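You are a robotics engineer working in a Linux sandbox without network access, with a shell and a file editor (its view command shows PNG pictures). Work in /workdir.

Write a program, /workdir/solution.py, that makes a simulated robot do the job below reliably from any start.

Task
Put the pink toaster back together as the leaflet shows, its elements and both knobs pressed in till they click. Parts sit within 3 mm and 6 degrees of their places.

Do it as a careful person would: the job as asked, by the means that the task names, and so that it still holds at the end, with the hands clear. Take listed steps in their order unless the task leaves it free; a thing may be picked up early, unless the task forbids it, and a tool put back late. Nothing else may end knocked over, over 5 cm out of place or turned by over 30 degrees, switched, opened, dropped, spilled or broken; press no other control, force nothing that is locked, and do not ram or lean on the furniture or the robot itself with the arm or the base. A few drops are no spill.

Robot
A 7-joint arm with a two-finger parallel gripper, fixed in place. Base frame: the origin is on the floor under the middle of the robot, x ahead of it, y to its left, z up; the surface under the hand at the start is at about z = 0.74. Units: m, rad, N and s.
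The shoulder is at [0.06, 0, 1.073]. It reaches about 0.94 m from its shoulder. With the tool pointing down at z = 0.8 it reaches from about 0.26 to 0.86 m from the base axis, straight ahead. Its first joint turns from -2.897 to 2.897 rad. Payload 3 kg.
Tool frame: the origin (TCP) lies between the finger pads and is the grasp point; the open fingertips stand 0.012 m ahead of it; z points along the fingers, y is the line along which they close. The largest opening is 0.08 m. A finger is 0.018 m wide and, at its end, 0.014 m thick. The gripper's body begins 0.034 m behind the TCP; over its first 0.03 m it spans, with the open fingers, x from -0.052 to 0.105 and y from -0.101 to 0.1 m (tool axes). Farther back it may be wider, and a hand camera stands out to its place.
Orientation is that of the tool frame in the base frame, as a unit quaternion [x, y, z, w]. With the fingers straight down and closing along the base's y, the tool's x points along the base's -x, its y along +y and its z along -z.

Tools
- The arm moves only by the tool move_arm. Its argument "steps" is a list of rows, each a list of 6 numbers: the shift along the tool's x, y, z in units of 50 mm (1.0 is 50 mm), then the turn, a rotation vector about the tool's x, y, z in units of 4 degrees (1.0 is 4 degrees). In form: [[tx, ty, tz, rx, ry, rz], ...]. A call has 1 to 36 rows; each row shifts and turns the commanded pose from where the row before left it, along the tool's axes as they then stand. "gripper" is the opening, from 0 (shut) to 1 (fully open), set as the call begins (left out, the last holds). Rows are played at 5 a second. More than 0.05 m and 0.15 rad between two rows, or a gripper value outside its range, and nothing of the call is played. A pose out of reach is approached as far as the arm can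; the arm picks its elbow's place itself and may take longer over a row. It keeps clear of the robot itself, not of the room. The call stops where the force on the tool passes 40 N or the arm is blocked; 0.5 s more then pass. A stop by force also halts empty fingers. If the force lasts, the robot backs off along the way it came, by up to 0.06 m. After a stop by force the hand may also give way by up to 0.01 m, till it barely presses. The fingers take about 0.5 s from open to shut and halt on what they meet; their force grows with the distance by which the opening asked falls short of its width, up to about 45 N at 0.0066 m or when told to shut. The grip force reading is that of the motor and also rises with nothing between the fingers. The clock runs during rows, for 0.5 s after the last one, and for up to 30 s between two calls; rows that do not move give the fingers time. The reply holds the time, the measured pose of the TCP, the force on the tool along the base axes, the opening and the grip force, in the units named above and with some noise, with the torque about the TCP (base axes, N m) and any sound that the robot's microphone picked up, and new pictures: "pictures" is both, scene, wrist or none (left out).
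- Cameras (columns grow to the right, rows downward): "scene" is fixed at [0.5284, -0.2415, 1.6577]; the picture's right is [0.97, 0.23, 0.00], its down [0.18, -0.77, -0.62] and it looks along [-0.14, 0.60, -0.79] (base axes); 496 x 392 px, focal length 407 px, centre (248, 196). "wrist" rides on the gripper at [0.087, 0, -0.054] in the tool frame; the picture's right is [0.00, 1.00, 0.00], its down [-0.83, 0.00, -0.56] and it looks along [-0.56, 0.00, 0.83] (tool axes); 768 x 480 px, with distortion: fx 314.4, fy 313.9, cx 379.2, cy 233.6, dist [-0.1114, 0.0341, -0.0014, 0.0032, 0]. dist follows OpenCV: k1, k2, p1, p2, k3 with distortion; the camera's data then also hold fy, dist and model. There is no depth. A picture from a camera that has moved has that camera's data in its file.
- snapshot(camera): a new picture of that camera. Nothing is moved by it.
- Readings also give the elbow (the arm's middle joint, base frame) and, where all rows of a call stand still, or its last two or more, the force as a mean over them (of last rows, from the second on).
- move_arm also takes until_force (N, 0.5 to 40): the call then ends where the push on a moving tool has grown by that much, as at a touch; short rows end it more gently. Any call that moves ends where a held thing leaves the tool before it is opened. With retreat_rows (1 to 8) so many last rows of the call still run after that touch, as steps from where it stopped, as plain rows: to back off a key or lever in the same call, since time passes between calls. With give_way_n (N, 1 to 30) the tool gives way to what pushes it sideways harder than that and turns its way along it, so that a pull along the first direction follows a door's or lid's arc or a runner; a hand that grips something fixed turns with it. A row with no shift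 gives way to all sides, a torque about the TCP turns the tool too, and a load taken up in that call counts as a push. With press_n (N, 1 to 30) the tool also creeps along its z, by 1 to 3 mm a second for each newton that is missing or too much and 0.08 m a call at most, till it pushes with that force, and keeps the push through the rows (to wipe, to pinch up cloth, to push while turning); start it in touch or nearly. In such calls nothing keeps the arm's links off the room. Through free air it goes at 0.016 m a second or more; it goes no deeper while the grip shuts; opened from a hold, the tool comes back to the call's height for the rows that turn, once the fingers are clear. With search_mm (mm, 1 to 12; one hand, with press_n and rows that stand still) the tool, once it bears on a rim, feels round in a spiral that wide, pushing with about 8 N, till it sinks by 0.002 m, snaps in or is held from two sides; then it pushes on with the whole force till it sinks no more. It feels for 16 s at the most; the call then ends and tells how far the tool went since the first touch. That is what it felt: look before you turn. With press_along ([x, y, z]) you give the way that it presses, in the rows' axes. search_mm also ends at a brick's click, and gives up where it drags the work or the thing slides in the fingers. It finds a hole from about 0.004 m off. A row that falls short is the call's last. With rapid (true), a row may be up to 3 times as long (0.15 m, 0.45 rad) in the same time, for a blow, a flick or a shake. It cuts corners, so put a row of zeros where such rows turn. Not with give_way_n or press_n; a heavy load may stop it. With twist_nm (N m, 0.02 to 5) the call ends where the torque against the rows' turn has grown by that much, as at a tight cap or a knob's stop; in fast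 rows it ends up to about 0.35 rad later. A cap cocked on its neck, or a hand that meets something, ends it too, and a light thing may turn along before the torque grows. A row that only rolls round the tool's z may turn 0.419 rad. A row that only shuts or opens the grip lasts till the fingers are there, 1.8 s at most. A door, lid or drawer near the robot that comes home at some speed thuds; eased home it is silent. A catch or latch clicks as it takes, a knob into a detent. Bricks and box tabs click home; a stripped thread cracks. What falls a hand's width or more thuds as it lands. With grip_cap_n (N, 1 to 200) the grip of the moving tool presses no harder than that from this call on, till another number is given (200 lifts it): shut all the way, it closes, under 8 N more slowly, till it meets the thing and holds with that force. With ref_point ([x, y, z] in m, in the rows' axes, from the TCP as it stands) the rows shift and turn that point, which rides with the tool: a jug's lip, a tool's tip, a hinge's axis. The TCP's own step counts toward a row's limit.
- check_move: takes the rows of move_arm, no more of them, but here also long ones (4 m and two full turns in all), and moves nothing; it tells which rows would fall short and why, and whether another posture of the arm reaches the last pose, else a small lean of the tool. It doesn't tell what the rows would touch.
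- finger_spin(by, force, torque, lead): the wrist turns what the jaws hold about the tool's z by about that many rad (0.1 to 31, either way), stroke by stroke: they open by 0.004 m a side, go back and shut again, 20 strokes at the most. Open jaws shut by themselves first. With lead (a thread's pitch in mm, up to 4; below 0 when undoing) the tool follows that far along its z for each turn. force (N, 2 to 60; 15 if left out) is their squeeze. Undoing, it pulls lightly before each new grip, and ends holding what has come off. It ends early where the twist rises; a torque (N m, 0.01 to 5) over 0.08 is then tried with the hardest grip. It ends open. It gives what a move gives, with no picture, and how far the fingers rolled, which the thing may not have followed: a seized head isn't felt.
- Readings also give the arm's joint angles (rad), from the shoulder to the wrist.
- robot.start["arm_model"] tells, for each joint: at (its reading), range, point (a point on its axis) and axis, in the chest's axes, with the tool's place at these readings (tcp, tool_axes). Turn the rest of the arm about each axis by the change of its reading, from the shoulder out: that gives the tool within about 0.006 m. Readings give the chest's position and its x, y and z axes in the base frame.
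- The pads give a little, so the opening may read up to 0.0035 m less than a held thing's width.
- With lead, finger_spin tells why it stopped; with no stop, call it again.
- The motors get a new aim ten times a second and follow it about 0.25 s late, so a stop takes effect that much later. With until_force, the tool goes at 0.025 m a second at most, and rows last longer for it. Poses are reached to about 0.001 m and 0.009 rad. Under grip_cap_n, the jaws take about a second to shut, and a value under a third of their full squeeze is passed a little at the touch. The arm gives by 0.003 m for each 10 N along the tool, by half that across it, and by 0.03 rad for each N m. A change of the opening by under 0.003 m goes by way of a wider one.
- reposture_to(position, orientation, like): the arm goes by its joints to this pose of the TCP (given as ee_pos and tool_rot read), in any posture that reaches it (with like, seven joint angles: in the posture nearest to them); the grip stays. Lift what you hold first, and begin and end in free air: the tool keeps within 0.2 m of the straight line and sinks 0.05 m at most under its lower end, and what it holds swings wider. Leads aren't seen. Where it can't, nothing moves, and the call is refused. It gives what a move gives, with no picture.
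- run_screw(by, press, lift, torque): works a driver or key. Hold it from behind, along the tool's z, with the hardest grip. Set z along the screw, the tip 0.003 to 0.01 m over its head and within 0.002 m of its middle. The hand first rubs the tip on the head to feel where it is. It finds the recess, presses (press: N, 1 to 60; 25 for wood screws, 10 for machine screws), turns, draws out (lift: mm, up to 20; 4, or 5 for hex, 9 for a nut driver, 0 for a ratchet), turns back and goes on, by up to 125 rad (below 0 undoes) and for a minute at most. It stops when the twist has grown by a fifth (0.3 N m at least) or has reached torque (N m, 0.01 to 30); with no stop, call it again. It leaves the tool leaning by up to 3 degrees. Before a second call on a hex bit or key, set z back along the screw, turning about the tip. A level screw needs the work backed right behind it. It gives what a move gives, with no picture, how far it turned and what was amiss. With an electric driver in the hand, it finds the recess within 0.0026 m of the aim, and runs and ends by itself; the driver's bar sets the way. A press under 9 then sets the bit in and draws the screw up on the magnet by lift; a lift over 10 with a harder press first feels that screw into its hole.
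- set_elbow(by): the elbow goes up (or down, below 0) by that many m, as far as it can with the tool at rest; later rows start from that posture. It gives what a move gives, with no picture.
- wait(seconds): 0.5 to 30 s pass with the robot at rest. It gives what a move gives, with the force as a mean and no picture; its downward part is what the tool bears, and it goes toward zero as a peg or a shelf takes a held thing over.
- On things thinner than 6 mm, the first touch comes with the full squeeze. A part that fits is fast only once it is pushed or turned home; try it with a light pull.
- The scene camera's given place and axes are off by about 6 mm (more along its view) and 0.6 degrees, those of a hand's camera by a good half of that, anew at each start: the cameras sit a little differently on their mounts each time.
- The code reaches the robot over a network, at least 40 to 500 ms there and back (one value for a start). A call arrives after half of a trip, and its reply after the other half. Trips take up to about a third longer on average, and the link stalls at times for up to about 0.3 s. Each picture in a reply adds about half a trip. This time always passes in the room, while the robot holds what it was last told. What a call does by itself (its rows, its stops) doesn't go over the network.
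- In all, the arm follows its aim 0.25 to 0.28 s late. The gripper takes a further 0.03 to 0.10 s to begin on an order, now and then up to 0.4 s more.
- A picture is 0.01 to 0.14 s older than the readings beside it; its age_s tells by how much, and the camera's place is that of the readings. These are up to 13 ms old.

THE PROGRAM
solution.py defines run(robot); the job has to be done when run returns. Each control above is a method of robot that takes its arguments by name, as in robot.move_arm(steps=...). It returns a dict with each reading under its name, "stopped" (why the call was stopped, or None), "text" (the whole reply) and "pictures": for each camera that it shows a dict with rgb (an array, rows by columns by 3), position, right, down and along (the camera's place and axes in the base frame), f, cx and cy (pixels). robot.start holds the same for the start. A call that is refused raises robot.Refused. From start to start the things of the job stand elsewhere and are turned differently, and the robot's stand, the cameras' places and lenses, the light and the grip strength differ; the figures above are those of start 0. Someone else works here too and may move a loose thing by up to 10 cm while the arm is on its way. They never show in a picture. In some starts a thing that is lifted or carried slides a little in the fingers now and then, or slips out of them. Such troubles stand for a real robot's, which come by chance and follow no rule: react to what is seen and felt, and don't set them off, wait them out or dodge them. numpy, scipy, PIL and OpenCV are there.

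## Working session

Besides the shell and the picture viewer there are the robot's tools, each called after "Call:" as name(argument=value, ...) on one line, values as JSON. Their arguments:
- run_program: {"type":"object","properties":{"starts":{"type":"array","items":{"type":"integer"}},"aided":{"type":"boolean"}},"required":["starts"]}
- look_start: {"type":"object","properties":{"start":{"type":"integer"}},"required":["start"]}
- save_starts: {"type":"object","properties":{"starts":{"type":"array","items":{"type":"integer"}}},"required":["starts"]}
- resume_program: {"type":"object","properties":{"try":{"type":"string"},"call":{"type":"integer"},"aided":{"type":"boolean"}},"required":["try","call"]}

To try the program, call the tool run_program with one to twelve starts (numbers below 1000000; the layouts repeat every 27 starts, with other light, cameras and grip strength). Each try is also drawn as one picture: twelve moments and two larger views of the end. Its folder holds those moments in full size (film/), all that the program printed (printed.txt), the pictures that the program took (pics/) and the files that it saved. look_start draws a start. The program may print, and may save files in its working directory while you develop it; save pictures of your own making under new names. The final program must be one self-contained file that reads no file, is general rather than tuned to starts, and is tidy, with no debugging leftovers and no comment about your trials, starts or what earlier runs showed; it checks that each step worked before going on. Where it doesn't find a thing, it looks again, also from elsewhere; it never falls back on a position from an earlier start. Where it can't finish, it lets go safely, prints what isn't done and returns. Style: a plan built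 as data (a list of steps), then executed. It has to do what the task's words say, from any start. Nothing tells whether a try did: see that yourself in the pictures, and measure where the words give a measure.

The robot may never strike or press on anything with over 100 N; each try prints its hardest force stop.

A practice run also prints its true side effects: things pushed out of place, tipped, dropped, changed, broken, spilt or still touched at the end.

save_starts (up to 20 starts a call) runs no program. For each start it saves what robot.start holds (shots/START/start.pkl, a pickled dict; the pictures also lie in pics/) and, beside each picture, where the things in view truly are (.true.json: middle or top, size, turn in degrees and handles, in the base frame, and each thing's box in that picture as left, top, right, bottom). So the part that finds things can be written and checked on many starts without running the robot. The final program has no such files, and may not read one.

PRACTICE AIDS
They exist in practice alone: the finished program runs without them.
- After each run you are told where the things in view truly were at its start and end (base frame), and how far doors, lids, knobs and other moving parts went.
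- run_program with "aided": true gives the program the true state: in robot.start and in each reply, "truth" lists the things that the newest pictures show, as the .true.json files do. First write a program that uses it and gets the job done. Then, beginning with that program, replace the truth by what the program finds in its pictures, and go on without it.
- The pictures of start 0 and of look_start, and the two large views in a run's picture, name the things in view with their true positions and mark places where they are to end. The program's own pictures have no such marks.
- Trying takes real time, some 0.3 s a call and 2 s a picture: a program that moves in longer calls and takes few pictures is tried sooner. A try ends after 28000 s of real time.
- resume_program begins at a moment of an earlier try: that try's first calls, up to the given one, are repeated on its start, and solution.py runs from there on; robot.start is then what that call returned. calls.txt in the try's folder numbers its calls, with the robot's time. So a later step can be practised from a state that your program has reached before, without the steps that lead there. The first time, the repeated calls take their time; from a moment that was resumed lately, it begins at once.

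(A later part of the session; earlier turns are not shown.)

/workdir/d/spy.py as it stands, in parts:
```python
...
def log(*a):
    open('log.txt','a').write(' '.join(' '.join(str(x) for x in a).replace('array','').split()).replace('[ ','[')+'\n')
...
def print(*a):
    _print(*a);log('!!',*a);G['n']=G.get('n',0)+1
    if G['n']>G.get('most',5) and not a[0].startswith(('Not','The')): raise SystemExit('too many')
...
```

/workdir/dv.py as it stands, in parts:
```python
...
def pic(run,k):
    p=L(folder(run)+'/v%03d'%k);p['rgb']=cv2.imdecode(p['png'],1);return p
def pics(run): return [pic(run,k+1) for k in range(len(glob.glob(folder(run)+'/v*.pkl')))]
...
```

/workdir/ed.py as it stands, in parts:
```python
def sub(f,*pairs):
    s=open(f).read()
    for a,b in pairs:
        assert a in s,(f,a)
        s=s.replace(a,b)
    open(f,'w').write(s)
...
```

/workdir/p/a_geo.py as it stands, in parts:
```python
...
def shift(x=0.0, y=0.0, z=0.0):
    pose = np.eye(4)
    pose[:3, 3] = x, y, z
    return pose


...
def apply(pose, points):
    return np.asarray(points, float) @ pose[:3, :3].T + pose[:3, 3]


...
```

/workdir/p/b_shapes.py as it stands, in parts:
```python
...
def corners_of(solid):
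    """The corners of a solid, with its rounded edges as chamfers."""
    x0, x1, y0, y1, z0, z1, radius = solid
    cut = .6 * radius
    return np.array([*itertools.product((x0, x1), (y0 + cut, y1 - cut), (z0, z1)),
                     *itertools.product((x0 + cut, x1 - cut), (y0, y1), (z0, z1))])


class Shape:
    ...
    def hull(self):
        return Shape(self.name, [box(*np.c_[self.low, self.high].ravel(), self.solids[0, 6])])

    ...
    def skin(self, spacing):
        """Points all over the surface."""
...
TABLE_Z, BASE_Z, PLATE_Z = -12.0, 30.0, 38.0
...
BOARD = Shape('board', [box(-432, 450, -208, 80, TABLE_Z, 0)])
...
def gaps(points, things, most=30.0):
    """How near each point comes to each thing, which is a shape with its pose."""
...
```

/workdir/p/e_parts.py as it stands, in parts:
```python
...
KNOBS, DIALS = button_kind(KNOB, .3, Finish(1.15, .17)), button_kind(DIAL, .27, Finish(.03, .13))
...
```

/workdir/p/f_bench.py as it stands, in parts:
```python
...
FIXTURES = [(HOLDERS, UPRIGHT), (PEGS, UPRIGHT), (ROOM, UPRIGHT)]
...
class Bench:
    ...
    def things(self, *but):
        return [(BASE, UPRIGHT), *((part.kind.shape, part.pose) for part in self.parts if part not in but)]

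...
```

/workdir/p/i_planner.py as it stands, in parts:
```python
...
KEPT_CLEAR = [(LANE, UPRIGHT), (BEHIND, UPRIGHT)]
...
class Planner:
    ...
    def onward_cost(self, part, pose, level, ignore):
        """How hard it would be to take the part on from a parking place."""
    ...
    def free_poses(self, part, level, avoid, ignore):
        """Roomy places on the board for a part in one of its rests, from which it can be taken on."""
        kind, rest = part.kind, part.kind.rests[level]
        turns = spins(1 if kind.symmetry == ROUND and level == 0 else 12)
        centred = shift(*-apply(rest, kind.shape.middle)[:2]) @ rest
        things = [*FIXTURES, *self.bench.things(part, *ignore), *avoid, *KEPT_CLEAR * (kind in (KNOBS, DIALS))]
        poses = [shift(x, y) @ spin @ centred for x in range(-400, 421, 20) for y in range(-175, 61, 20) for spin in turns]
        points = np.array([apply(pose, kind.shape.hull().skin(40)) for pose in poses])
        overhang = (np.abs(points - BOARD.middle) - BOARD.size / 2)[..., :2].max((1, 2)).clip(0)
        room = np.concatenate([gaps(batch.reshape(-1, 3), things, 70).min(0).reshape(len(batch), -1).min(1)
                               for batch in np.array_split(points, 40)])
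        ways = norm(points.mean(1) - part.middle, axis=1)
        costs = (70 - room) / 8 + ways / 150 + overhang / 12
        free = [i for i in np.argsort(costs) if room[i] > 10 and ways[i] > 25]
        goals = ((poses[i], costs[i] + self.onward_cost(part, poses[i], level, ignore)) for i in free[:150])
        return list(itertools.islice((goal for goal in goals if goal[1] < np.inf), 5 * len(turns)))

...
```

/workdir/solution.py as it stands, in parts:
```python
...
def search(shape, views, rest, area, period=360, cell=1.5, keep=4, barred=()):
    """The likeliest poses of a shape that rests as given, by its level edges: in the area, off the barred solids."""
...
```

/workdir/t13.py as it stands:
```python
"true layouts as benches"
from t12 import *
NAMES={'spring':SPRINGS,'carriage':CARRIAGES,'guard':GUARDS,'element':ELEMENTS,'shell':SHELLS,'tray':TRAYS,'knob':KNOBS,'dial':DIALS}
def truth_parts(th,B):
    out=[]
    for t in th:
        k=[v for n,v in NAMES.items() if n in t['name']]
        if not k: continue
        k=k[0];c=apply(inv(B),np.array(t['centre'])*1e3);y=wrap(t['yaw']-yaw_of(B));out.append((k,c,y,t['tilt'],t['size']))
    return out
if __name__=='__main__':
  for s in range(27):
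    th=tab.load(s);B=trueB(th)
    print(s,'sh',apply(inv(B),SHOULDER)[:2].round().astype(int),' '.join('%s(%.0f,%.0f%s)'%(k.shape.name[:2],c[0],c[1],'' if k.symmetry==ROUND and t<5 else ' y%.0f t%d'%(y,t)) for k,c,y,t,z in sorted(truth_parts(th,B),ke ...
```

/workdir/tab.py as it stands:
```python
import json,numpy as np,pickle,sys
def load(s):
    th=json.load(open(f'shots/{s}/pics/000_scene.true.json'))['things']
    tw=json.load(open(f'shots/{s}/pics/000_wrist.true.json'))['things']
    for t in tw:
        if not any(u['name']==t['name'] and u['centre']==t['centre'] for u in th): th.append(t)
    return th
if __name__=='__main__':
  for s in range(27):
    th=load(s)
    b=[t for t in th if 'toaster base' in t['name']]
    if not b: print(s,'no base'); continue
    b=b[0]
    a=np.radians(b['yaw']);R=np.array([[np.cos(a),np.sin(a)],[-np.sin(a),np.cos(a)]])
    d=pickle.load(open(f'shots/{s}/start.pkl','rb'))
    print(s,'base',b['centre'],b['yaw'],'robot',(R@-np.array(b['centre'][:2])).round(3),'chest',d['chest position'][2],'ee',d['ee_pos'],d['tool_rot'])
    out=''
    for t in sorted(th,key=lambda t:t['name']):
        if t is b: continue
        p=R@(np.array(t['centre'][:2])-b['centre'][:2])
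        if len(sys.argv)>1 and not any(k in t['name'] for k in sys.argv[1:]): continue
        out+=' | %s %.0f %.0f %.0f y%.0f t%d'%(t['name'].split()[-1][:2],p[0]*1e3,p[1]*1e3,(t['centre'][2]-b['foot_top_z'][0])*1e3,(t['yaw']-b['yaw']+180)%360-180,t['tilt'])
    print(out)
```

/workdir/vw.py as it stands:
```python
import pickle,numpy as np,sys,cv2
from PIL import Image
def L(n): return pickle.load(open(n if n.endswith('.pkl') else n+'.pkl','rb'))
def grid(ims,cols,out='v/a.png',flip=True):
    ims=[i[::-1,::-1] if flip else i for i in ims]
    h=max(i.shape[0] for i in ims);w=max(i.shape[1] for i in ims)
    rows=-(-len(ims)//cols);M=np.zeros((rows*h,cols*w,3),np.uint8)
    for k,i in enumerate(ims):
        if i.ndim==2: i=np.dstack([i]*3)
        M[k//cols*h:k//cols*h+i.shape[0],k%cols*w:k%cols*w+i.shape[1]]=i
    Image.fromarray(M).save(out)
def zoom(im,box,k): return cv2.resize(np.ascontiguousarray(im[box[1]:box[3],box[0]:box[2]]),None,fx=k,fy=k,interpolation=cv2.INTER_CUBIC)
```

```bash
cd /workdir && cat p/c_eyes.py
```

```text
# ------------------------------------------------------------------ seeing

KNEE = .04  # the slope of log brightness, per pixel, at which an edge counts as half sure


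def camera_pose(picture):
    pose = shift(*np.multiply(picture['position'], 1e3))
    axes = np.transpose([picture['right'], picture['down'], picture['along']])
    pose[:3, :3] = Rotation.from_matrix(axes).as_matrix()
    return pose


def sample(image, pixels):
    return cv2.remap(image, pixels.astype(np.float32), None, cv2.INTER_LINEAR)


def grey(image):
    return (image[..., 0] + image[..., 1] + image[..., 2]) / 3


def slopes(image):
    return [cv2.Scharr(image, -1, *order, scale=1 / 32) for order in ((1, 0), (0, 1))]


class View:
    """A picture, freed of distortion, as log colour, with its camera's pose."""

    def __init__(self, picture, pose):
        self.pose = pose
        height, width = picture['rgb'].shape[:2]
        f, cx, cy = picture['f'], picture['cx'], picture['cy']
        lens = np.array([[f, 0, cx], [0, picture.get('fy', f), cy], [0, 0, 1.]])
        self.lens = np.array([[f, 0, cx + 40], [0, f, cy + 26], [0, 0, 1.]])
        u, v = cv2.initUndistortRectifyMap(lens, np.array(picture.get('dist', [0] * 5), float), None,
                                           self.lens, (width + 80, height + 52), cv2.CV_32FC1)
        flat = cv2.remap(picture['rgb'].astype(np.float32), u, v, cv2.INTER_CUBIC, borderMode=cv2.BORDER_REPLICATE)
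        self.image = np.log(cv2.GaussianBlur(flat, (0, 0), .6).clip(0) + 20)
        self.slopes = slopes(self.image)
        self.grain = np.sqrt(cv2.cornerMinEigenVal(grey(self.image), 7).clip(0))
        self.usable = ((u > 2) & (u < width - 3) & (v > 2) & (v < height - 3)).astype(np.float32)

    def project(self, points):
        local = apply(inv(self.pose), points) @ self.lens.T
        return local[..., :2] / np.maximum(local[..., 2:], 1)

    def sees(self, points):
        ahead = apply(inv(self.pose), points)[:, 2] > 15
        return ahead & (sample(self.usable, self.project(points)[None].clip(-9, 9999))[0] > .9)

    def without(self, things, margin):
        """The same view, with what the things cover marked as unusable."""
        view = copy.copy(self)
        view.usable = self.usable.copy()
        for shape, pose in things:
            for solid in shape.solids:
                corners = apply(pose, corners_of(solid))
                if apply(inv(self.pose), corners)[:, 2].min() > 1:
                    hull = cv2.convexHull(self.project(corners).clip(-9999, 9999).astype(np.int32))
                    cv2.fillConvexPoly(view.usable, hull, 0)
                    cv2.polylines(view.usable, [hull], True, 0, 2 * margin)
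        return view

    def from_above(self, image, corner, cell, size):
        """An image of this view laid on the level plane through the corner, and how much each cell of it tells."""
        to_camera = inv(self.pose)[:3]
        warp = self.lens @ np.c_[to_camera[:, :2] * cell, to_camera @ (*corner, 1)]
        flags = cv2.INTER_LINEAR | cv2.WARP_INVERSE_MAP
        columns, rows = np.arange(size[0], dtype=np.float32), np.arange(size[1], dtype=np.float32)[:, None]
        (a, b, c), (x, y, z) = warp[2].tolist(), (self.pose[:3, 3] - corner).tolist()
        steep = z ** 2 / (z ** 2 + (columns * cell - x) ** 2 + (rows * cell - y) ** 2)
        return (cv2.warpPerspective(image, warp, size, flags=flags, borderMode=cv2.BORDER_REPLICATE),
                cv2.warpPerspective(self.usable, warp, size, flags=flags) * (a * columns + b * rows + c > 15) * steep ** 2)


def edge_planes(views, corner, cell, size):
    """The edges that the views agree on in a level plane, as complex directions, with and without sign."""
    signed, unsigned = np.zeros((2, *size[::-1]), np.complex64)
    seen = np.full(size[::-1], .3 if len(views) > 1 else .01, np.float32)
    for view in views:
        image, weight = view.from_above(view.image, corner, cell, size)
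        x, y, width, height = cv2.boundingRect((weight > .04).astype(np.uint8))
        if width > 2 and height > 2:
            part = np.s_[y:y + height, x:x + width]
            across, down = slopes(image[part])
            slope = grey(across) + 1j * grey(down)
            double = grey(across ** 2 - down ** 2) + 2j * grey(across * down)
            signed[part] += slope * (weight[part] * abs(slope) / (abs(slope) ** 2 + KNEE ** 2))
            unsigned[part] += double * (weight[part] / (abs(double) + KNEE ** 2))
            seen[part] += weight[part]
    return signed / seen, unsigned / seen


@dataclass
class Finish:
    """How a surface looks: log red over green, log green over blue, and the least grain."""
    red: float
    yellow: float
    grain: float = 1e-6

    def likeness(self, colour, grain):
        off = np.hypot(colour[..., 0] - colour[..., 1] - self.red, colour[..., 1] - colour[..., 2] - self.yellow)
        return (2.2 - off / .2).clip(0, 1) * (grain / self.grain).clip(0, 1) ** 2

    def share(self, views, points, others):
        """How many of the points look like it, where the views show them."""
        votes = []
        for view in views:
            seen = view.sees(points) & ~hidden(points, view.pose[:3, 3], others)
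            if seen.any():
                pixels = view.project(points[seen])[None]
                votes.extend(self.likeness(sample(view.image, pixels), sample(view.grain, pixels))[0])
        return np.mean(votes) if votes else 0.0

    def spots(self, views, area, width, keep):
        """Where in the area there are patches of it that are about so wide."""
        corner, cell = np.array((*area[0::2], 5)), 2
        size = tuple(int(n) + 1 for n in (area[1::2] - corner[:2]) / cell)
        planes = [view.from_above(self.likeness(view.image, view.grain), corner, cell, size) for view in views]
        votes = sum(image * weight for image, weight in planes) / (.3 + sum(weight for _, weight in planes))
        votes = cv2.GaussianBlur(votes, (0, 0), width / cell / 3) - cv2.GaussianBlur(votes, (0, 0), width / cell)
        return [point for point, _ in peaks(votes, corner, cell, keep, width, ROOM.solids)]


def peaks(scores, corner, cell, keep, apart, barred):
    """The highest points of a map that lie off the barred solids, each with its cell."""
    scores = scores.copy()
    xs, ys = (corner[i] + cell * np.arange(scores.shape[1 - i]) for i in (0, 1))
    for x0, x1, y0, y1, *_ in barred:
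        scores[np.ix_((y0 < ys) & (ys < y1), (x0 < xs) & (xs < x1))] = -np.inf
    for _ in range(keep):
        row, column = np.unravel_index(scores.argmax(), scores.shape)
        yield (xs[column], ys[row]), (row, column)
        cv2.circle(scores, (int(column), int(row)), round(apart / cell), -np.inf, -1)


def search(shape, views, rest, area, period=360, cell=1.5, keep=4, barred=()):
    """The likeliest poses of a shape that rests as given, by its level edges: in the area, off the barred solids."""
    edges = shape.all_edges
    points, along = apply(rest, edges[:, :3]), edges[:, 3:6] @ rest[:3, :3].T
    side = np.cross(along, (0, 0, 1))
    points += edges[:, 6:7] * side
    covered = [shape.hides(apply(inv(rest), points + s * side), apply(inv(rest), (0, 0, 1e5))) for s in (-.6, .6)]
    used = (np.abs(along[:, 2]) < .3) & ~covered[0] & ~covered[1]
    points, along, polarity = points[used], along[used], edges[used, 7]
    middle = (points[:, :2].min(0) + points[:, :2].max(0)) / 2
    place, left = (points[:, :2] - middle) @ (1, 1j), along[:, :2] @ (1j, -1)
    radius = np.abs(place).max()
    low, high = np.array(area[0::2], float), np.array(area[1::2], float)
    corner = low - radius
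    size = tuple(fft.next_fast_len(int(n) + 2) for n in (high - low + 2 * radius) / cell)
    levels, layers = np.round(points[:, 2] / (3 * cell)), []
    for level in np.unique(levels):
        if np.mean(levels == level) > .08:
            planes = edge_planes(views, (*corner, points[levels == level, 2].mean()), cell, size)
            for order, chosen in ((1, polarity != 0), (2, polarity == 0)):
                if (chosen & (levels == level)).any():
                    layers.append((fft.fft2(planes[order - 1]), order, chosen & (levels == level)))
    best, best_yaw = np.full(size[::-1], -np.inf, np.float32), np.zeros(size[::-1])
    for yaw in np.arange(0, period, np.degrees(1.5 * cell / radius)):
        spin, total = np.exp(1j * np.radians(yaw)), 0
        for spectrum, order, chosen in layers:
            at = place[chosen] * spin / cell
            pattern = np.zeros(size[::-1], np.complex64)
            np.add.at(pattern, (np.rint(at.imag).astype(int), np.rint(at.real).astype(int)),
                      (left[chosen] * spin) ** order * (polarity[chosen] if order == 1 else 1))
            total = total + spectrum * fft.fft2(pattern).conj()
        score = cv2.GaussianBlur(np.ascontiguousarray(fft.ifft2(total).real), (0, 0), .6)
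        best_yaw[score > best] = yaw
        best = np.maximum(best, score)
    first, last = int(radius / cell), ((high - corner) / cell).astype(int) + 1
    best, best_yaw = (plane[first:last[1], first:last[0]] for plane in (best, best_yaw))
    return [shift(*point) @ turn('z', best_yaw[at]) @ shift(*-middle) @ rest
            for point, at in peaks(best, corner + first * cell, cell, keep, 5 * cell, barred)]


def match(view, shape, pose, window, others=()):
    """Pairs the shape's visible edge samples with edges of the picture.

    Gives the samples' points, the picture's edges as planes through the lens, and their strengths.
    """
    edges = shape.all_edges if window > 2.5 else shape.edges
    eye = apply(inv(pose), view.pose[:3, 3])
    own = edges[:, :3] + edges[:, 6:7] * unit(np.cross(edges[:, 3:6], eye - edges[:, :3]))
    points = apply(pose, own)
    seen = view.sees(points) & ~shape.hides(own, eye)
    seen &= norm(np.cross(edges[:, 3:6], unit(eye - own)), axis=1) > .25
    if shape.plain:
        side = .8 * unit(np.cross(edges[:, 3:6], eye - own))
        seen &= ~(shape.backs(own + side, eye) & shape.backs(own - side, eye))
    seen[seen] = ~hidden(points[seen], view.pose[:3, 3], others)
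    if not seen.any():
        return np.zeros((0, 3)), np.zeros((0, 3)), np.zeros(0)
    edges, own, points = edges[seen], own[seen], points[seen]
    pixels = view.project(points)
    along = unit(view.project(points + edges[:, 3:6] @ pose[:3, :3].T) - pixels)
    left = np.c_[along[:, 1], -along[:, 0]]
    steps = np.arange(-round(4 * window) - 2, round(4 * window) + 3) / 2
    across, down = (sample(s, pixels[:, None] + steps[:, None] * left[:, None]) for s in view.slopes)
    normal = across * left[:, 0, None, None] + down * left[:, 1, None, None]
    power = grey(normal ** 2)
    slope = np.where(edges[:, 7:], (edges[:, 7:] * grey(normal)).clip(0), power ** .5)
    strength = slope ** 2 / (slope ** 2 + KNEE ** 2) * (power / (grey(across ** 2 + down ** 2) + 1e-9)) ** 2
    peak = (slope[:, 1:-1] >= slope[:, :-2]) & (slope[:, 1:-1] > slope[:, 2:])
    merit = peak * strength[:, 1:-1] * np.exp(-.5 * (steps[1:-1] / window) ** 2)
    rows, k = np.arange(len(own)), merit.argmax(1) + 1
    before, top, after = (slope[rows, k + i] for i in (-1, 0, 1))
    offset = steps[k] + (.25 * (after - before) / (2 * top - before - after + 1e-9)).clip(-.5, .5)
    planes = np.c_[left, -(left * pixels).sum(1) - offset] @ view.lens
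    return own, planes, strength[rows, k] * peak[rows, k - 1]


def misfit(pose, points, planes):
    """Pixel distances of the matches with the shape so posed before the camera, and how
    they change with a twist of the shape and with one of the camera."""
    local = apply(pose, points)
    distance = (planes * local).sum(1) / local[:, 2]
    pull = (planes - distance[:, None] * (0, 0, 1)) / local[:, 2:]
    own = pull @ pose[:3, :3]
    return distance, np.c_[own, np.cross(points, own)], -np.c_[pull, np.cross(local, pull)]


def solve(distance, change, strength, window, offset, freedom):
    """One robust least-squares step; the freedom is how far each unknown may stray."""
    weighted = change.T * strength / (1 + (distance / (.6 * window)) ** 2) / (4 * window ** 2)
    stiffness = 1 / np.square(freedom)
    return -np.linalg.solve(weighted @ change + np.diag(stiffness), weighted @ distance + stiffness * offset)


def agreement(distance, strength):
    return float((strength * np.exp(-.5 * (distance / .8) ** 2)).sum() / (len(distance) + 10))


def best(fits):
    return max(fits, key=lambda fit: fit[1])


def refine(shape, views, guess, freedom, windows=(4, 3, 2, 1.5, 1, 1), others=(), axes=None):
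    """The shape's pose near the guess, and the share of its edges that the pictures show there.

    The freedom holds three shifts and three turns along the axes, which are level unless given.
    """
    axes = shift(*apply(guess, shape.middle)) if axes is None else axes
    moved, inner, freedom = axes, inv(axes) @ guess, np.r_[freedom[:3], np.radians(freedom[3:])]
    for window in windows:
        matches = [match(view, shape, moved @ inner, window, others) for view in views]
        strength = np.concatenate([m[2] for m in matches])
        for _ in range(3):
            terms = [misfit(inv(view.pose) @ moved, apply(inner, m[0]), m[1]) for view, m in zip(views, matches)]
            distance, change = (np.concatenate([t[i] for t in terms]) for i in (0, 1))
            moved = moved @ twist(solve(distance, change, strength, window, untwist(inv(axes) @ moved), freedom))
    return moved @ inner, agreement(distance, strength)


def refine_hold(shape, view, hand, hold):
    """Where a shape is in the hand, which it may have slid or turned in, and its score."""
    def fit(start, *windows):
        return refine(shape, [view], start @ hold, (1, .4, 1, .4, 1, .4), windows, axes=start)

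    starts = [shift(z=-drop) @ hand @ turn('y', tilt) for drop in range(-3, 12, 2) for tilt in range(-8, 9)]
    starts.sort(key=lambda start: -fit(start, 2.5)[1])
    pose, score = best(fit(start, 2, 1.5, 1, 1) for start in starts[:4])
    return inv(hand) @ pose, score


def calibrate(views, poses):
    """The base's pose and the hand camera's mounting error, from the base as each view has it."""
    given, base, mount = [view.pose for view in views], poses[0], np.eye(4)
    freedom = np.r_[[50] * 3, [.1] * 3, [8] * 3, [.02] * 3]
    for window in (8, 1.5, 1, 1):
        matches = [match(view, BASE, pose, min(window, 1.5)) for view, pose in zip(views, poses)]
        strength = np.concatenate([m[2] for m in matches])
        for _ in range(5):
            terms = [misfit(inv(camera @ mount) @ base, *m[:2]) for camera, m in zip(given, matches)]
            distance, *changes = (np.concatenate([t[i] for t in terms]) for i in (0, 1, 2))
            step = solve(distance, np.hstack(changes), strength, window, np.r_[np.zeros(6), untwist(mount)], freedom)
            base, mount = base @ twist(step[:6]), mount @ twist(step[6:])
        for view, camera in zip(views, given):
            view.pose = camera @ mount
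        poses = [base] * len(views)
    return base, mount, agreement(distance, strength)
```

```bash
cd /workdir && for d in runs/013_start41 runs/016_start277 runs/017_start324 runs/019_start363 runs/016_start272; do echo $d; grep -B6 -m1 '!!.*slipped' $d/log.txt | cut -c1-230; done; grep -l 'left the tool' runs/*/log.txt runs/*/printed.txt runs/*/calls.txt 2>/dev/null
```

```text
runs/013_start41
90 t257 settle<take [-197. -155.2 52.3] h190 l-0 e[0.1 1. 0.4] F[1 1 0] w32.0
91 t258 settle<take [-197.3 -156.4 52.2] h190 l-0 e[-0.1 0.3 0.2] F[-1 0 0] w32.0
92 t260 creep<take [-197.7 -156.6 28.5] h190 l-0 e[-0.4 0. 0.4] F[0 0 -1] w32.0
93 t263 grip<take [-197.7 -156.6 28. ] h190 l-0 F[0 0 0] w14.0
94 t265 take<insert [-197.4 -156.2 48.4] h190 l-0 e[0.1 0.4 0.3] F[0 0 0] w14.0
95 t268 travel<insert [5.7 -36.4 166.8] h156 l-0 e[-95.3 -57.7 5.7] F[4 1 -2] w0.3 stopped in row 11: the held thing left the tool ['thud']
!! back spring: the spring slipped out of the fingers
runs/016_start277
267 t481 settle<take [498.7 -10.6 87.8] h85 l0 e[1.4 -0.1 0.3] F[0 0 -1] w10.5
268 t482 settle<take [497.5 -11. 88.8] h85 l0 e[0.6 -0.6 1.2] F[0 0 0] w10.5
269 t484 creep<take [495.8 -10.5 65.2] h85 l0 e[-1.3 0.1 1.2] F[0 0 0] w10.5
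270 t486 grip<take [495.8 -10.6 65.1] h85 l0 F[0 0 0] w2.4
271 t487 take<insert [496.6 -10.8 84.4] h85 l0 e[0.1 -0.2 -0.2] F[0 -1 0] w2.4
272 t490 travel<insert [443.1 -7.7 221.1] h95 l0 e[427.2 -16.7 48.6] F[-4 2 2] w0.0 stopped in row 7: the held thing left the tool
!! back guard: the guard slipped out of the fingers
runs/017_start324
119 t249 settle<take [-312.4 5.1 150.8] h180 l-1 e[-1. -0.5 0.1] F[0 -1 1] w26.1
120 t250 settle<take [-311.5 5.1 150.7] h180 l-1 e[-0.3 -0.6 -0. ] F[0 -1 0] w26.1
121 t252 creep<take [-311.4 6.1 127.7] h180 l-1 e[-0.1 0.6 1. ] F[-1 1 0] w26.1
122 t254 grip<take [-311.5 5.8 127.8] h180 l-1 F[0 -1 0] w15.7
123 t256 take<park [-310.2 5.4 147.2] h180 l-1 e[1.2 -0.4 -0.1] F[1 0 -3] w15.7
124 t258 travel<set_down [-250.6 -18.2 272.5] h180 l-1 e[-330.9 136.8 119.4] F[1 2 4] w0.0 q[1.1 0.5 0.3 1.6 -0.2 1.1 -0.9] b64 stopped in row 8: the held thing left the tool
!! front spring: the shell slipped out of the fingers
runs/019_start363
127 t244 take<insert [-168.4 -48.8 72.9] h165 l15 F[0 0 0] w32.1
128 t246 settle<take [-168.5 -49.8 52.1] h165 l15 e[0. -0.4 -0. ] F[0 0 0] w32.1
129 t248 creep<take [-168.5 -49.6 28.6] h165 l15 e[0.1 -0.1 0.5] F[0 0 0] w32.1
130 t250 grip<take [-168.4 -49.6 28.5] h165 l15 F[0 0 0] w13.7
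131 t251 take<insert [-168. -49.4 48.2] h165 l15 e[0.5 0.2 -0.1] F[0 0 1] w13.7
132 t255 travel<insert [102.1 23.8 162.9] h210 l15 e[-0.9 1.9 1.5] F[0 0 0] w0.2 q[0.8 0.3 0.1 2.1 0.3 0.9 -2.2] b51 stopped in row 15: the held thing left the tool ['thud']
!! back spring: the spring slipped out of the fingers
runs/016_start272
599 t929 settle<take [269.2 -12.4 118.9] h90 l0 e[0.4 -0. 0. ] F[0 0 0] w15.6
600 t930 settle<take [269.1 -12.4 118.9] h90 l0 e[0.8 -0.3 0. ] F[-1 0 0] w15.6
601 t931 settle<take [267.5 -12.2 119.1] h90 l0 e[-0.5 -0.2 0.2] F[-1 0 -1] w15.6
602 t933 creep<take [268. -10.7 95.4] h90 l0 e[0.1 1.4 0.4] F[0 0 -1] w15.6
603 t934 grip<take [268.2 -10.6 95.5] h90 l0 F[1 0 0] w2.3
604 t936 take<insert [267.9 -11.5 116. ] h90 l0 e[-0.1 -0.2 0.8] F[0 -1 -1] w0.1
!! front element: the element slipped out of the fingers
runs/013_start41/log.txt
runs/016_start272/log.txt
runs/016_start277/log.txt
runs/017_start324/log.txt
runs/019_start363/log.txt
```

```bash
cd /workdir && python3 -c "
from dv import *
P=pics(363)
for p in P:
    if p['tag'] in ('_rec','recover'): break
print(p['tag'],p['call'])
th=p['truth'];th=th['things'] if isinstance(th,dict) else th
for t in th[:4]: print(t)
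k=[i for i,q in enumerate(P) if q is p][0];print(k,len(P),[q['tag'] for q in P[k:k+12]])
grid([q['rgb'] for q in P[k+1:k+5]],2)
"; cat fitdim.py | head -30; cat t9.py | head -40
```

```text
cover 909
{'name': 'copper spring', 'centre': [0.353, 0.476, 0.805], 'size': [0.015, 0.015, 0.03], 'yaw': 178.0, 'tilt': 0, 'foot_top_z': [0.79, 0.82]}
{'name': 'bread carriage', 'centre': [0.429, 0.172, 0.773], 'size': [0.2, 0.062, 0.026], 'yaw': -45.0, 'tilt': 0, 'foot_top_z': [0.76, 0.786]}
{'name': 'wire guard', 'centre': [0.548, 0.251, 0.79], 'size': [0.124, 0.027, 0.076], 'yaw': 45.0, 'tilt': 0, 'foot_top_z': [0.752, 0.828]}
{'name': 'wire guard', 'centre': [0.577, 0.059, 0.753], 'size': [0.124, 0.027, 0.076], 'yaw': 35.0, 'tilt': 90, 'foot_top_z': [0.74, 0.767]}
267 268 ['cover']
"coordinate search of shape dimensions"
from dv import *
def fitdims(make,dims,sets,fr=(3,3,3,2,2,2),steps=(1,.5,.25),fixed=()):
    dims=dict(dims)
    def ev(d,upd=False):
        sh=make(**d);t=0
        for s in sets:
            P,q=refine(sh,s[0],s[1],fr,(1.5,1),s[2] if len(s)>2 else ());t+=q
            if upd: s[1]=P
        return t/len(sets)
    ev(dims,True);best=ev(dims,True);print('start',round(best,3))
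    for st in steps:
        for it in range(3):
            ch=False
            for k in dims:
                if k in fixed: continue
                for sg in (1,-1):
                    d=dict(dims);d[k]=round(d[k]+sg*st,2);q=ev(d)
                    if q>best+.001: dims,best,ch=d,q,True;best=ev(d,True);break
            if not ch: break
    print(round(best,3),dims,[pr(s[1]) for s in sets[:3]]);return dims
def tr_in(p,name,frame=None):
    frame=p['frame'] if frame is None else frame
    th=p['truth'];th=th['things'] if isinstance(th,dict) else th
    return [(apply(inv(frame),np.array(t['centre'])*1e3),wrap(t['yaw']-yaw_of(frame)),t['tilt'],t['size']) for t in th if name in t['name']]
from fitdim import *
def truth(P,name):
    out=[]
    for p in P:
        for t in tr_in(p,name,P[-1]['frame']):
            if all(norm(t[0]-o[0])>8 for o in out): out.append(t)
    return out
cv2.setNumThreads(1)
for s in map(int,sys.argv[1:]):
    P=[p for p in pics(s)[:18] if p['tag'] not in('inspect','verify')];V=[view(p,P[-1]['frame'],P[-1]['mount']) for p in P];b=Bench()
    for kind in KINDS[:int(os.environ.get('N',9))]:
        t=time.time();sh=kind.shape;T=truth(P,sh.name);txt=''
        for r in b.sightings(kind,V,WHOLE_TABLE,3+2*kind.count):
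            n=0
            for Q,q in sorted(r,key=lambda r:-r[1]):
                if not b.has_room(kind,Q): continue
                m=apply(Q,sh.middle);d=min([m-t[0] for t in T],key=norm)
                if q>kind.least+.08 and b.missing(kind): b.parts.append(Part(kind,Q))
                else: n+=1
                if n<2: txt+=' %.2f%s'%(q,d.round().astype(int) if norm(d)<12 else 'X(%d,%d)'%tuple(m[:2]))
            txt+=' /'
            if not b.missing(kind): break
        print(s,sh.name,'%.0fs'%(time.time()-t),txt,flush=True)Traceback (most recent call last):
  File "<string>", line 10, in <module>
    grid([q['rgb'] for q in P[k+1:k+5]],2)
    ~~~~^^^^^^^^^^^^^^^^^^^^^^^^^^^^^^^^^^
  File "/workdir/vw.py", line 6, in grid
    h=max(i.shape[0] for i in ims);w=max(i.shape[1] for i in ims)
ValueError: max() iterable argument is empty
```

View /workdir/v/a.png

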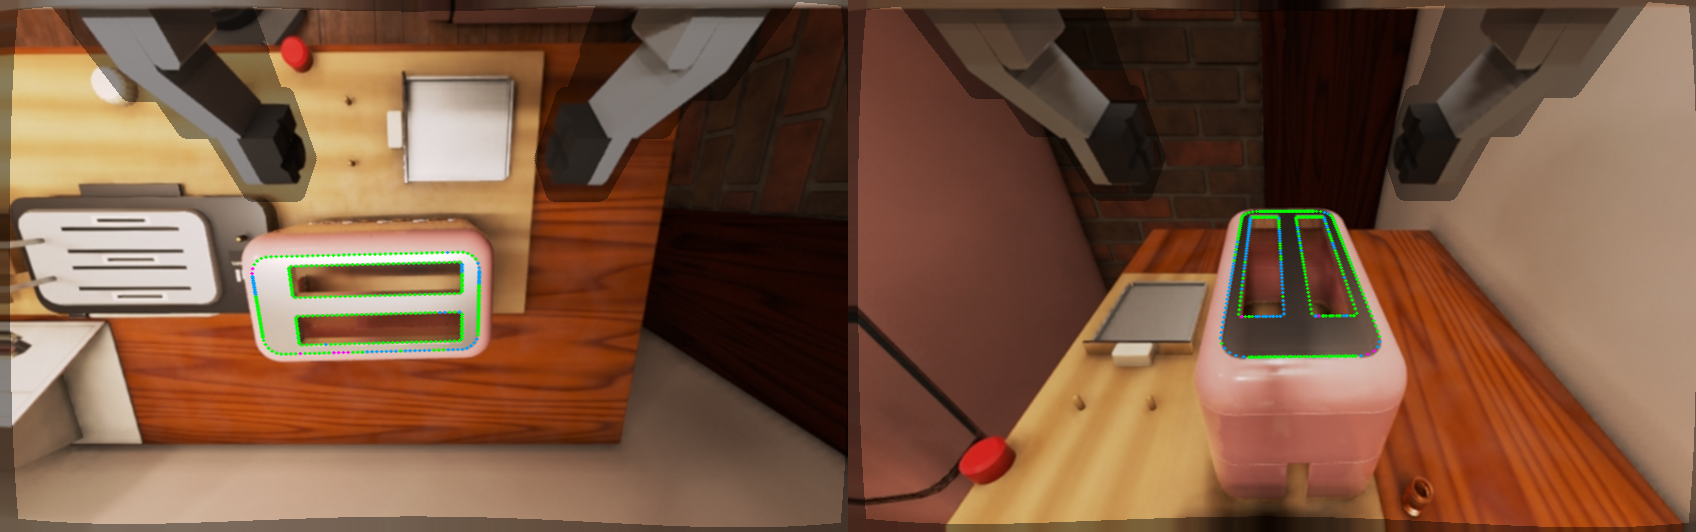

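```bash
cd /workdir && grep -n -A12 DROP runs/019_start363/log.txt | grep -e PIC | head -5; grep -B2 DROP runs/019_start363/log.txt | cut -c1-100; python3 -c "
from dv import *
import re
L_=open('runs/019_start363/log.txt').read().split('DROP')[1]
k=int(re.search(r'PIC (\d+)',L_).group(1))
grid([pic(363,i)['rgb'] for i in range(k,k+4)],2)
"
```

```text
130-137 PIC 36 cover
132-140 PIC 37 cover
134-143 PIC 38 cover
136-146 PIC 39 cover
138-149 PIC 40 cover
!! back spring: the spring slipped out of the fingers
133 PIC 35 complete HELD spring [101 23 150] y-150 t0 true+[-26.9 -15.6 107.2] y-137 t0
DROP back spring spring [101 23 150] y-150 t0 true+[-54.1 -13.7 -96.7] y-137 t0 from [-170. -49. 0.]
```

View /workdir/v/a.png

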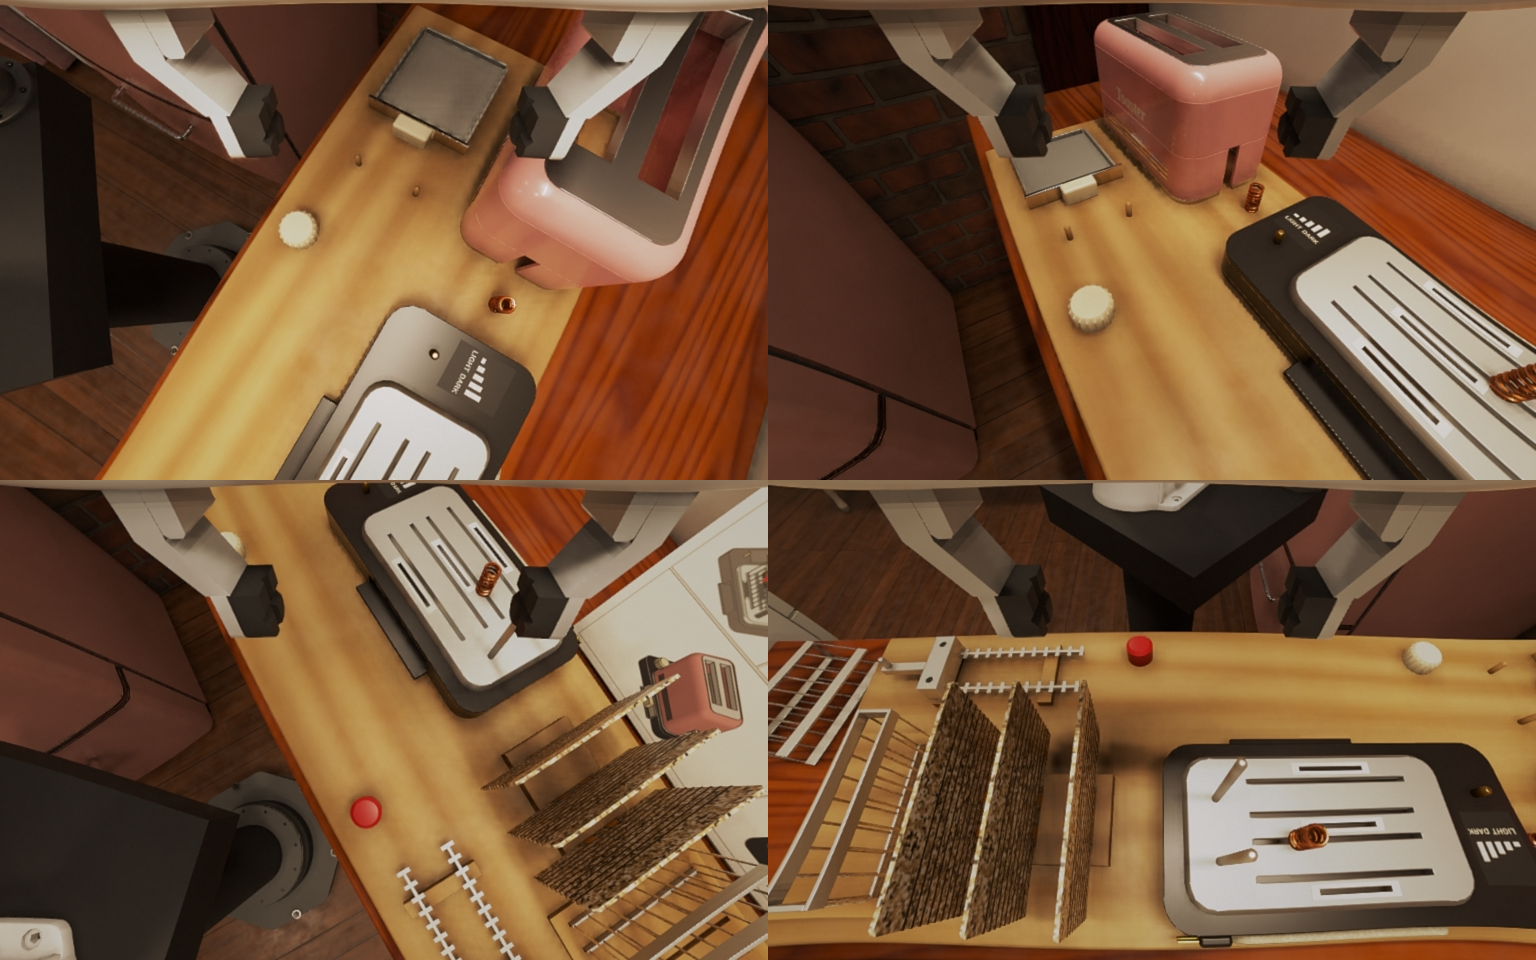

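```bash
cd /workdir && cat ed.py && cp -r p src/p_019 && python3 - <<'E'
from ed import *
# relief
s=open('p/b_shapes.py').read()
s+='''

class Relief:
    """A map of the table with the height of whatever is uppermost."""
    CORNER, CELL, SIZE = np.array([-640, -360]), 3, np.array([430, 230])

    def __init__(self, things):
        self.heights = np.full(self.SIZE[::-1], TABLE_Z, np.float32)
        solids = [apply(pose, corners_of(solid)) for shape, pose in things for solid in shape.solids]
        for corners in sorted(solids, key=lambda corners: corners[:, 2].max()):
            cv2.fillConvexPoly(self.heights, cv2.convexHull(self.cells(corners)), corners[:, 2].max())
        self.free = self.CELL * cv2.distanceTransform((self.heights < 1).astype(np.uint8), cv2.DIST_L2, 5)

    def cells(self, points):
        return np.rint((points[..., :2] - self.CORNER) / self.CELL).clip(0, self.SIZE - 1).astype(np.int32)

    def room(self, points):
        """How far it is from each point to the nearest thing, as seen from above."""
        cells = self.cells(points)
        return self.free[cells[..., 1], cells[..., 0]]

    def levels(self, area):
        """The heights of the surfaces in an area that a small part could stay on."""
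        (x0, y0), (x1, y1) = self.cells(np.reshape(area, (2, 2)).T)
        heights, counts = np.unique(self.heights[y0:y1, x0:x1].round(), return_counts=True)
        return heights[(counts > 40) & (heights < 170)].tolist()
'''
open('p/b_shapes.py','w').write(s)

sub('p/i_planner.py','''        things = [*FIXTURES, *self.bench.things(part, *ignore), *avoid, *KEPT_CLEAR * (kind in (KNOBS, DIALS))]
        poses = [shift(x, y) @ spin @ centred for x in range(-400, 421, 20) for y in range(-175, 61, 20) for spin in turns]
        points = np.array([apply(pose, kind.shape.hull().skin(40)) for pose in poses])
        overhang = (np.abs(points - BOARD.middle) - BOARD.size / 2)[..., :2].max((1, 2)).clip(0)
        room = np.concatenate([gaps(batch.reshape(-1, 3), things, 70).min(0).reshape(len(batch), -1).min(1)
                               for batch in np.array_split(points, 40)])
        ways = norm(points.mean(1) - part.middle, axis=1)
        costs = (70 - room) / 8 + ways / 150 + overhang / 12
        free = [i for i in np.argsort(costs) if room[i] > 10 and ways[i] > 25]
        goals = ((poses[i], costs[i] + self.onward_cost(part, poses[i], level, ignore)) for i in free[:150])
''','''        relief = Relief([*FIXTURES, *self.bench.things(part, *ignore), *avoid, *KEPT_CLEAR * (kind in (KNOBS, DIALS))])
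        footprint, free = np.unique(apply(centred, kind.shape.hull().skin(8)).round() * (1, 1, 0), axis=0), []
        for x, y, spin in itertools.product(range(-400, 421, 20), range(-185, 61, 10), turns):
            points, pose = apply(shift(x, y) @ spin, footprint), shift(x, y) @ spin @ centred
            room, way = min(70, relief.room(points).min()), norm(apply(pose, kind.shape.middle) - part.middle)
            if room > 10 and way > 25:
                overhang = max(0, (np.abs(points - BOARD.middle) - BOARD.size / 2)[:, :2].max())
                free.append((pose, (70 - room) / 8 + way / 150 + overhang / 12))
        free.sort(key=lambda goal: goal[1])
        goals = ((pose, cost + self.onward_cost(part, pose, level, ignore)) for pose, cost in free[:250])
''')
E
cat t17.py
```

```text
def sub(f,*pairs):
    s=open(f).read()
    for a,b in pairs:
        assert a in s,(f,a)
        s=s.replace(a,b)
    open(f,'w').write(s)
def cut(f,a,b,new):
    s=open(f).read();i=s.index(a);j=s.index(b,i) if b else len(s);open(f,'w').write(s[:i]+new+s[j:])
"offline planning test on the true layouts: t17.py [layouts]"
from t13 import *
from scipy.optimize import least_squares
M=pickle.load(open('shots/0/start.pkl','rb'))['arm_model'];Q0=np.array(M['at']);RG=np.array(M['range']);PT=np.array(M['point'])*1e3;AX=np.array(M['axis'])
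T0=shift(*np.array(M['tcp'])*1e3);T0[:3,:3]=np.array(M['tool_axes']).T
def fk(q):
    T=shift(z=1073)
    for a,p,d in zip(AX,PT,q-Q0): T=T@shift(*p)@twist(np.r_[0,0,0,unit(a)*d])@shift(*-p)
    return T@T0
def ik(T):
    q=Q0.copy();q[0]=np.arctan2(T[1,3],T[0,3]-60);q[1]=.7;q[3]=1.4;q[5]=.9
    q[6]=np.clip(np.radians(wrap(np.degrees(q[0]-np.arctan2(-T[0,1],T[1,1]))+45)-45),-3.6,2.0)
    for it in range(60):
        F=shift(z=1073);J=[]
        for a,p,d in zip(AX,PT,q-Q0):
            J.append((F[:3,:3]@a,apply(F,p)));R=cv2.Rodrigues(a*d)[0];F=F@np.r_[np.c_[R,p-R@p],[[0,0,0,1]]]
        F=F@T0;e=np.r_[T[:3,3]-F[:3,3],200*cv2.Rodrigues(T[:3,:3]@F[:3,:3].T)[0].ravel()]
        if norm(e)<1: return True,q
        A=np.array([j[0] for j in J]);J=np.c_[np.cross(A,F[:3,3]-np.array([j[1] for j in J])),200*A].T
        for _ in range(2):
            dq=J.T@np.linalg.solve(J@J.T+100*np.eye(6),e);J=J*~(((q+dq>RG[:,1])&(q>=RG[:,1]))|((q+dq<RG[:,0])&(q<=RG[:,0])))
        q=(q+dq*min(1,.4/abs(dq).max())).clip(*RG.T)
    return False,q
EXTRA={1:[(SPRINGS,(-279,107))],6:[(SPRINGS,(-320,100))],14:[(SPRINGS,(-284,88))],19:[(SPRINGS,(-160,-20)),(KNOBS,(-293,99))]}
Y1=[y for p in pics(55)[6:] for c,y,t,z in tr_in(p,'spring') if t>60][0]
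def pose_of(k,c,y,t,z):
    if k is CARRIAGES: return shift(*c[:2],8)@turn('z',y)@shift(38)
    if k is TRAYS: return shift(*c[:2],0)@turn('z',y)@shift(0,-45.25)
    if t>60: return shift(*c[:2],0 if BOARD.distance(c[None]*(1,1,0))[0]<1 else -12)@turn('z',y)@k.rests[-1]
    return shift(*c)@turn('z',y)@shift(*-k.shape.middle)
def hl(a,P): return '%s h%.0f l%.0f'%(P[:3,3].round().astype(int),a.heading(P),np.degrees(np.arctan2(-P[2,0],-P[2,2])))
def sim(s,verbose=False,edit=None):
    th=tab.load(s);B=trueB(th);st=pickle.load(open(f'shots/{s}/start.pkl','rb'))
    f=Fitter(types.SimpleNamespace(start=st,Refused=KeyError));a=f.arm;a.work_in(B);a.aim=hand_at((0,0,250),90)
    a.reaches=lambda *P:ik(B@P[-1])[0];f.guide.reaches=lambda P:a.reaches(P)
    f.bench.parts=[Part(p[0],pose_of(*p)) for p in truth_parts(th,B)]
    for k,c in EXTRA.get(s,[]):
        if f.bench.missing(k): f.bench.parts.append(Part(k,shift(*c,-12*(c[1]>80))@(turn('z',Y1)@k.rests[1] if s==1 else np.eye(4))))
    for k,P in ((SHELLS,shift(-312,6)),(TRAYS,shift(-288,-132)@turn('z',90))):
        if f.bench.missing(k): f.bench.parts.append(Part(k,P))
    if edit: edit(f)
    out=[];f.scout.locate=lambda p:p;f.scout.seek=lambda *a:None;f.recover=lambda:1/0
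    def take(t): f.t=t
    def down(P): t=f.t;out.append('PARK %s %s>%s'%(t.part.kind.shape.name,hl(a,t.pick),hl(a,t.goal@t.grasp.pose)));t.part.pose=P
    def ins(step,t):
        H=t.goal@t.grasp.pose;c=f.planner.cost(t.pick,t.grasp.opening,f.guide.obstacles(t.part)),f.planner.cost(H,t.grasp.width+8,f.guide.obstacles(t.part))
        if verbose or max(c)>9: out.append('%s %s>%s c%.0f,%.0f'%(step.label,hl(a,t.pick),hl(a,H),*c))
        t.part.pose=step.back(-step.release)@t.goal
    f.take,f.set_down,f.insert,f.is_seated=take,down,ins,lambda *a:True
    t0=time.time()
    for step in PLAN:
        try:
            for i in range(6):
                if f.work_toward(step): break
            else: out.append('LOOP '+step.label);break
        except Setback as e: out.append('FAIL %s: %s'%(step.label,e));break
    print(s,'%.0fs'%(time.time()-t0),' | '.join(out),flush=True)
if __name__=='__main__':
    for s in sys.argv[1:]: sim(int(s),'V' in os.environ)Traceback (most recent call last):
  File "<stdin>", line 33, in <module>
  File "/workdir/ed.py", line 3, in sub
    for a,b in pairs:
        ^^^
ValueError: too many values to unpack (expected 2)
```

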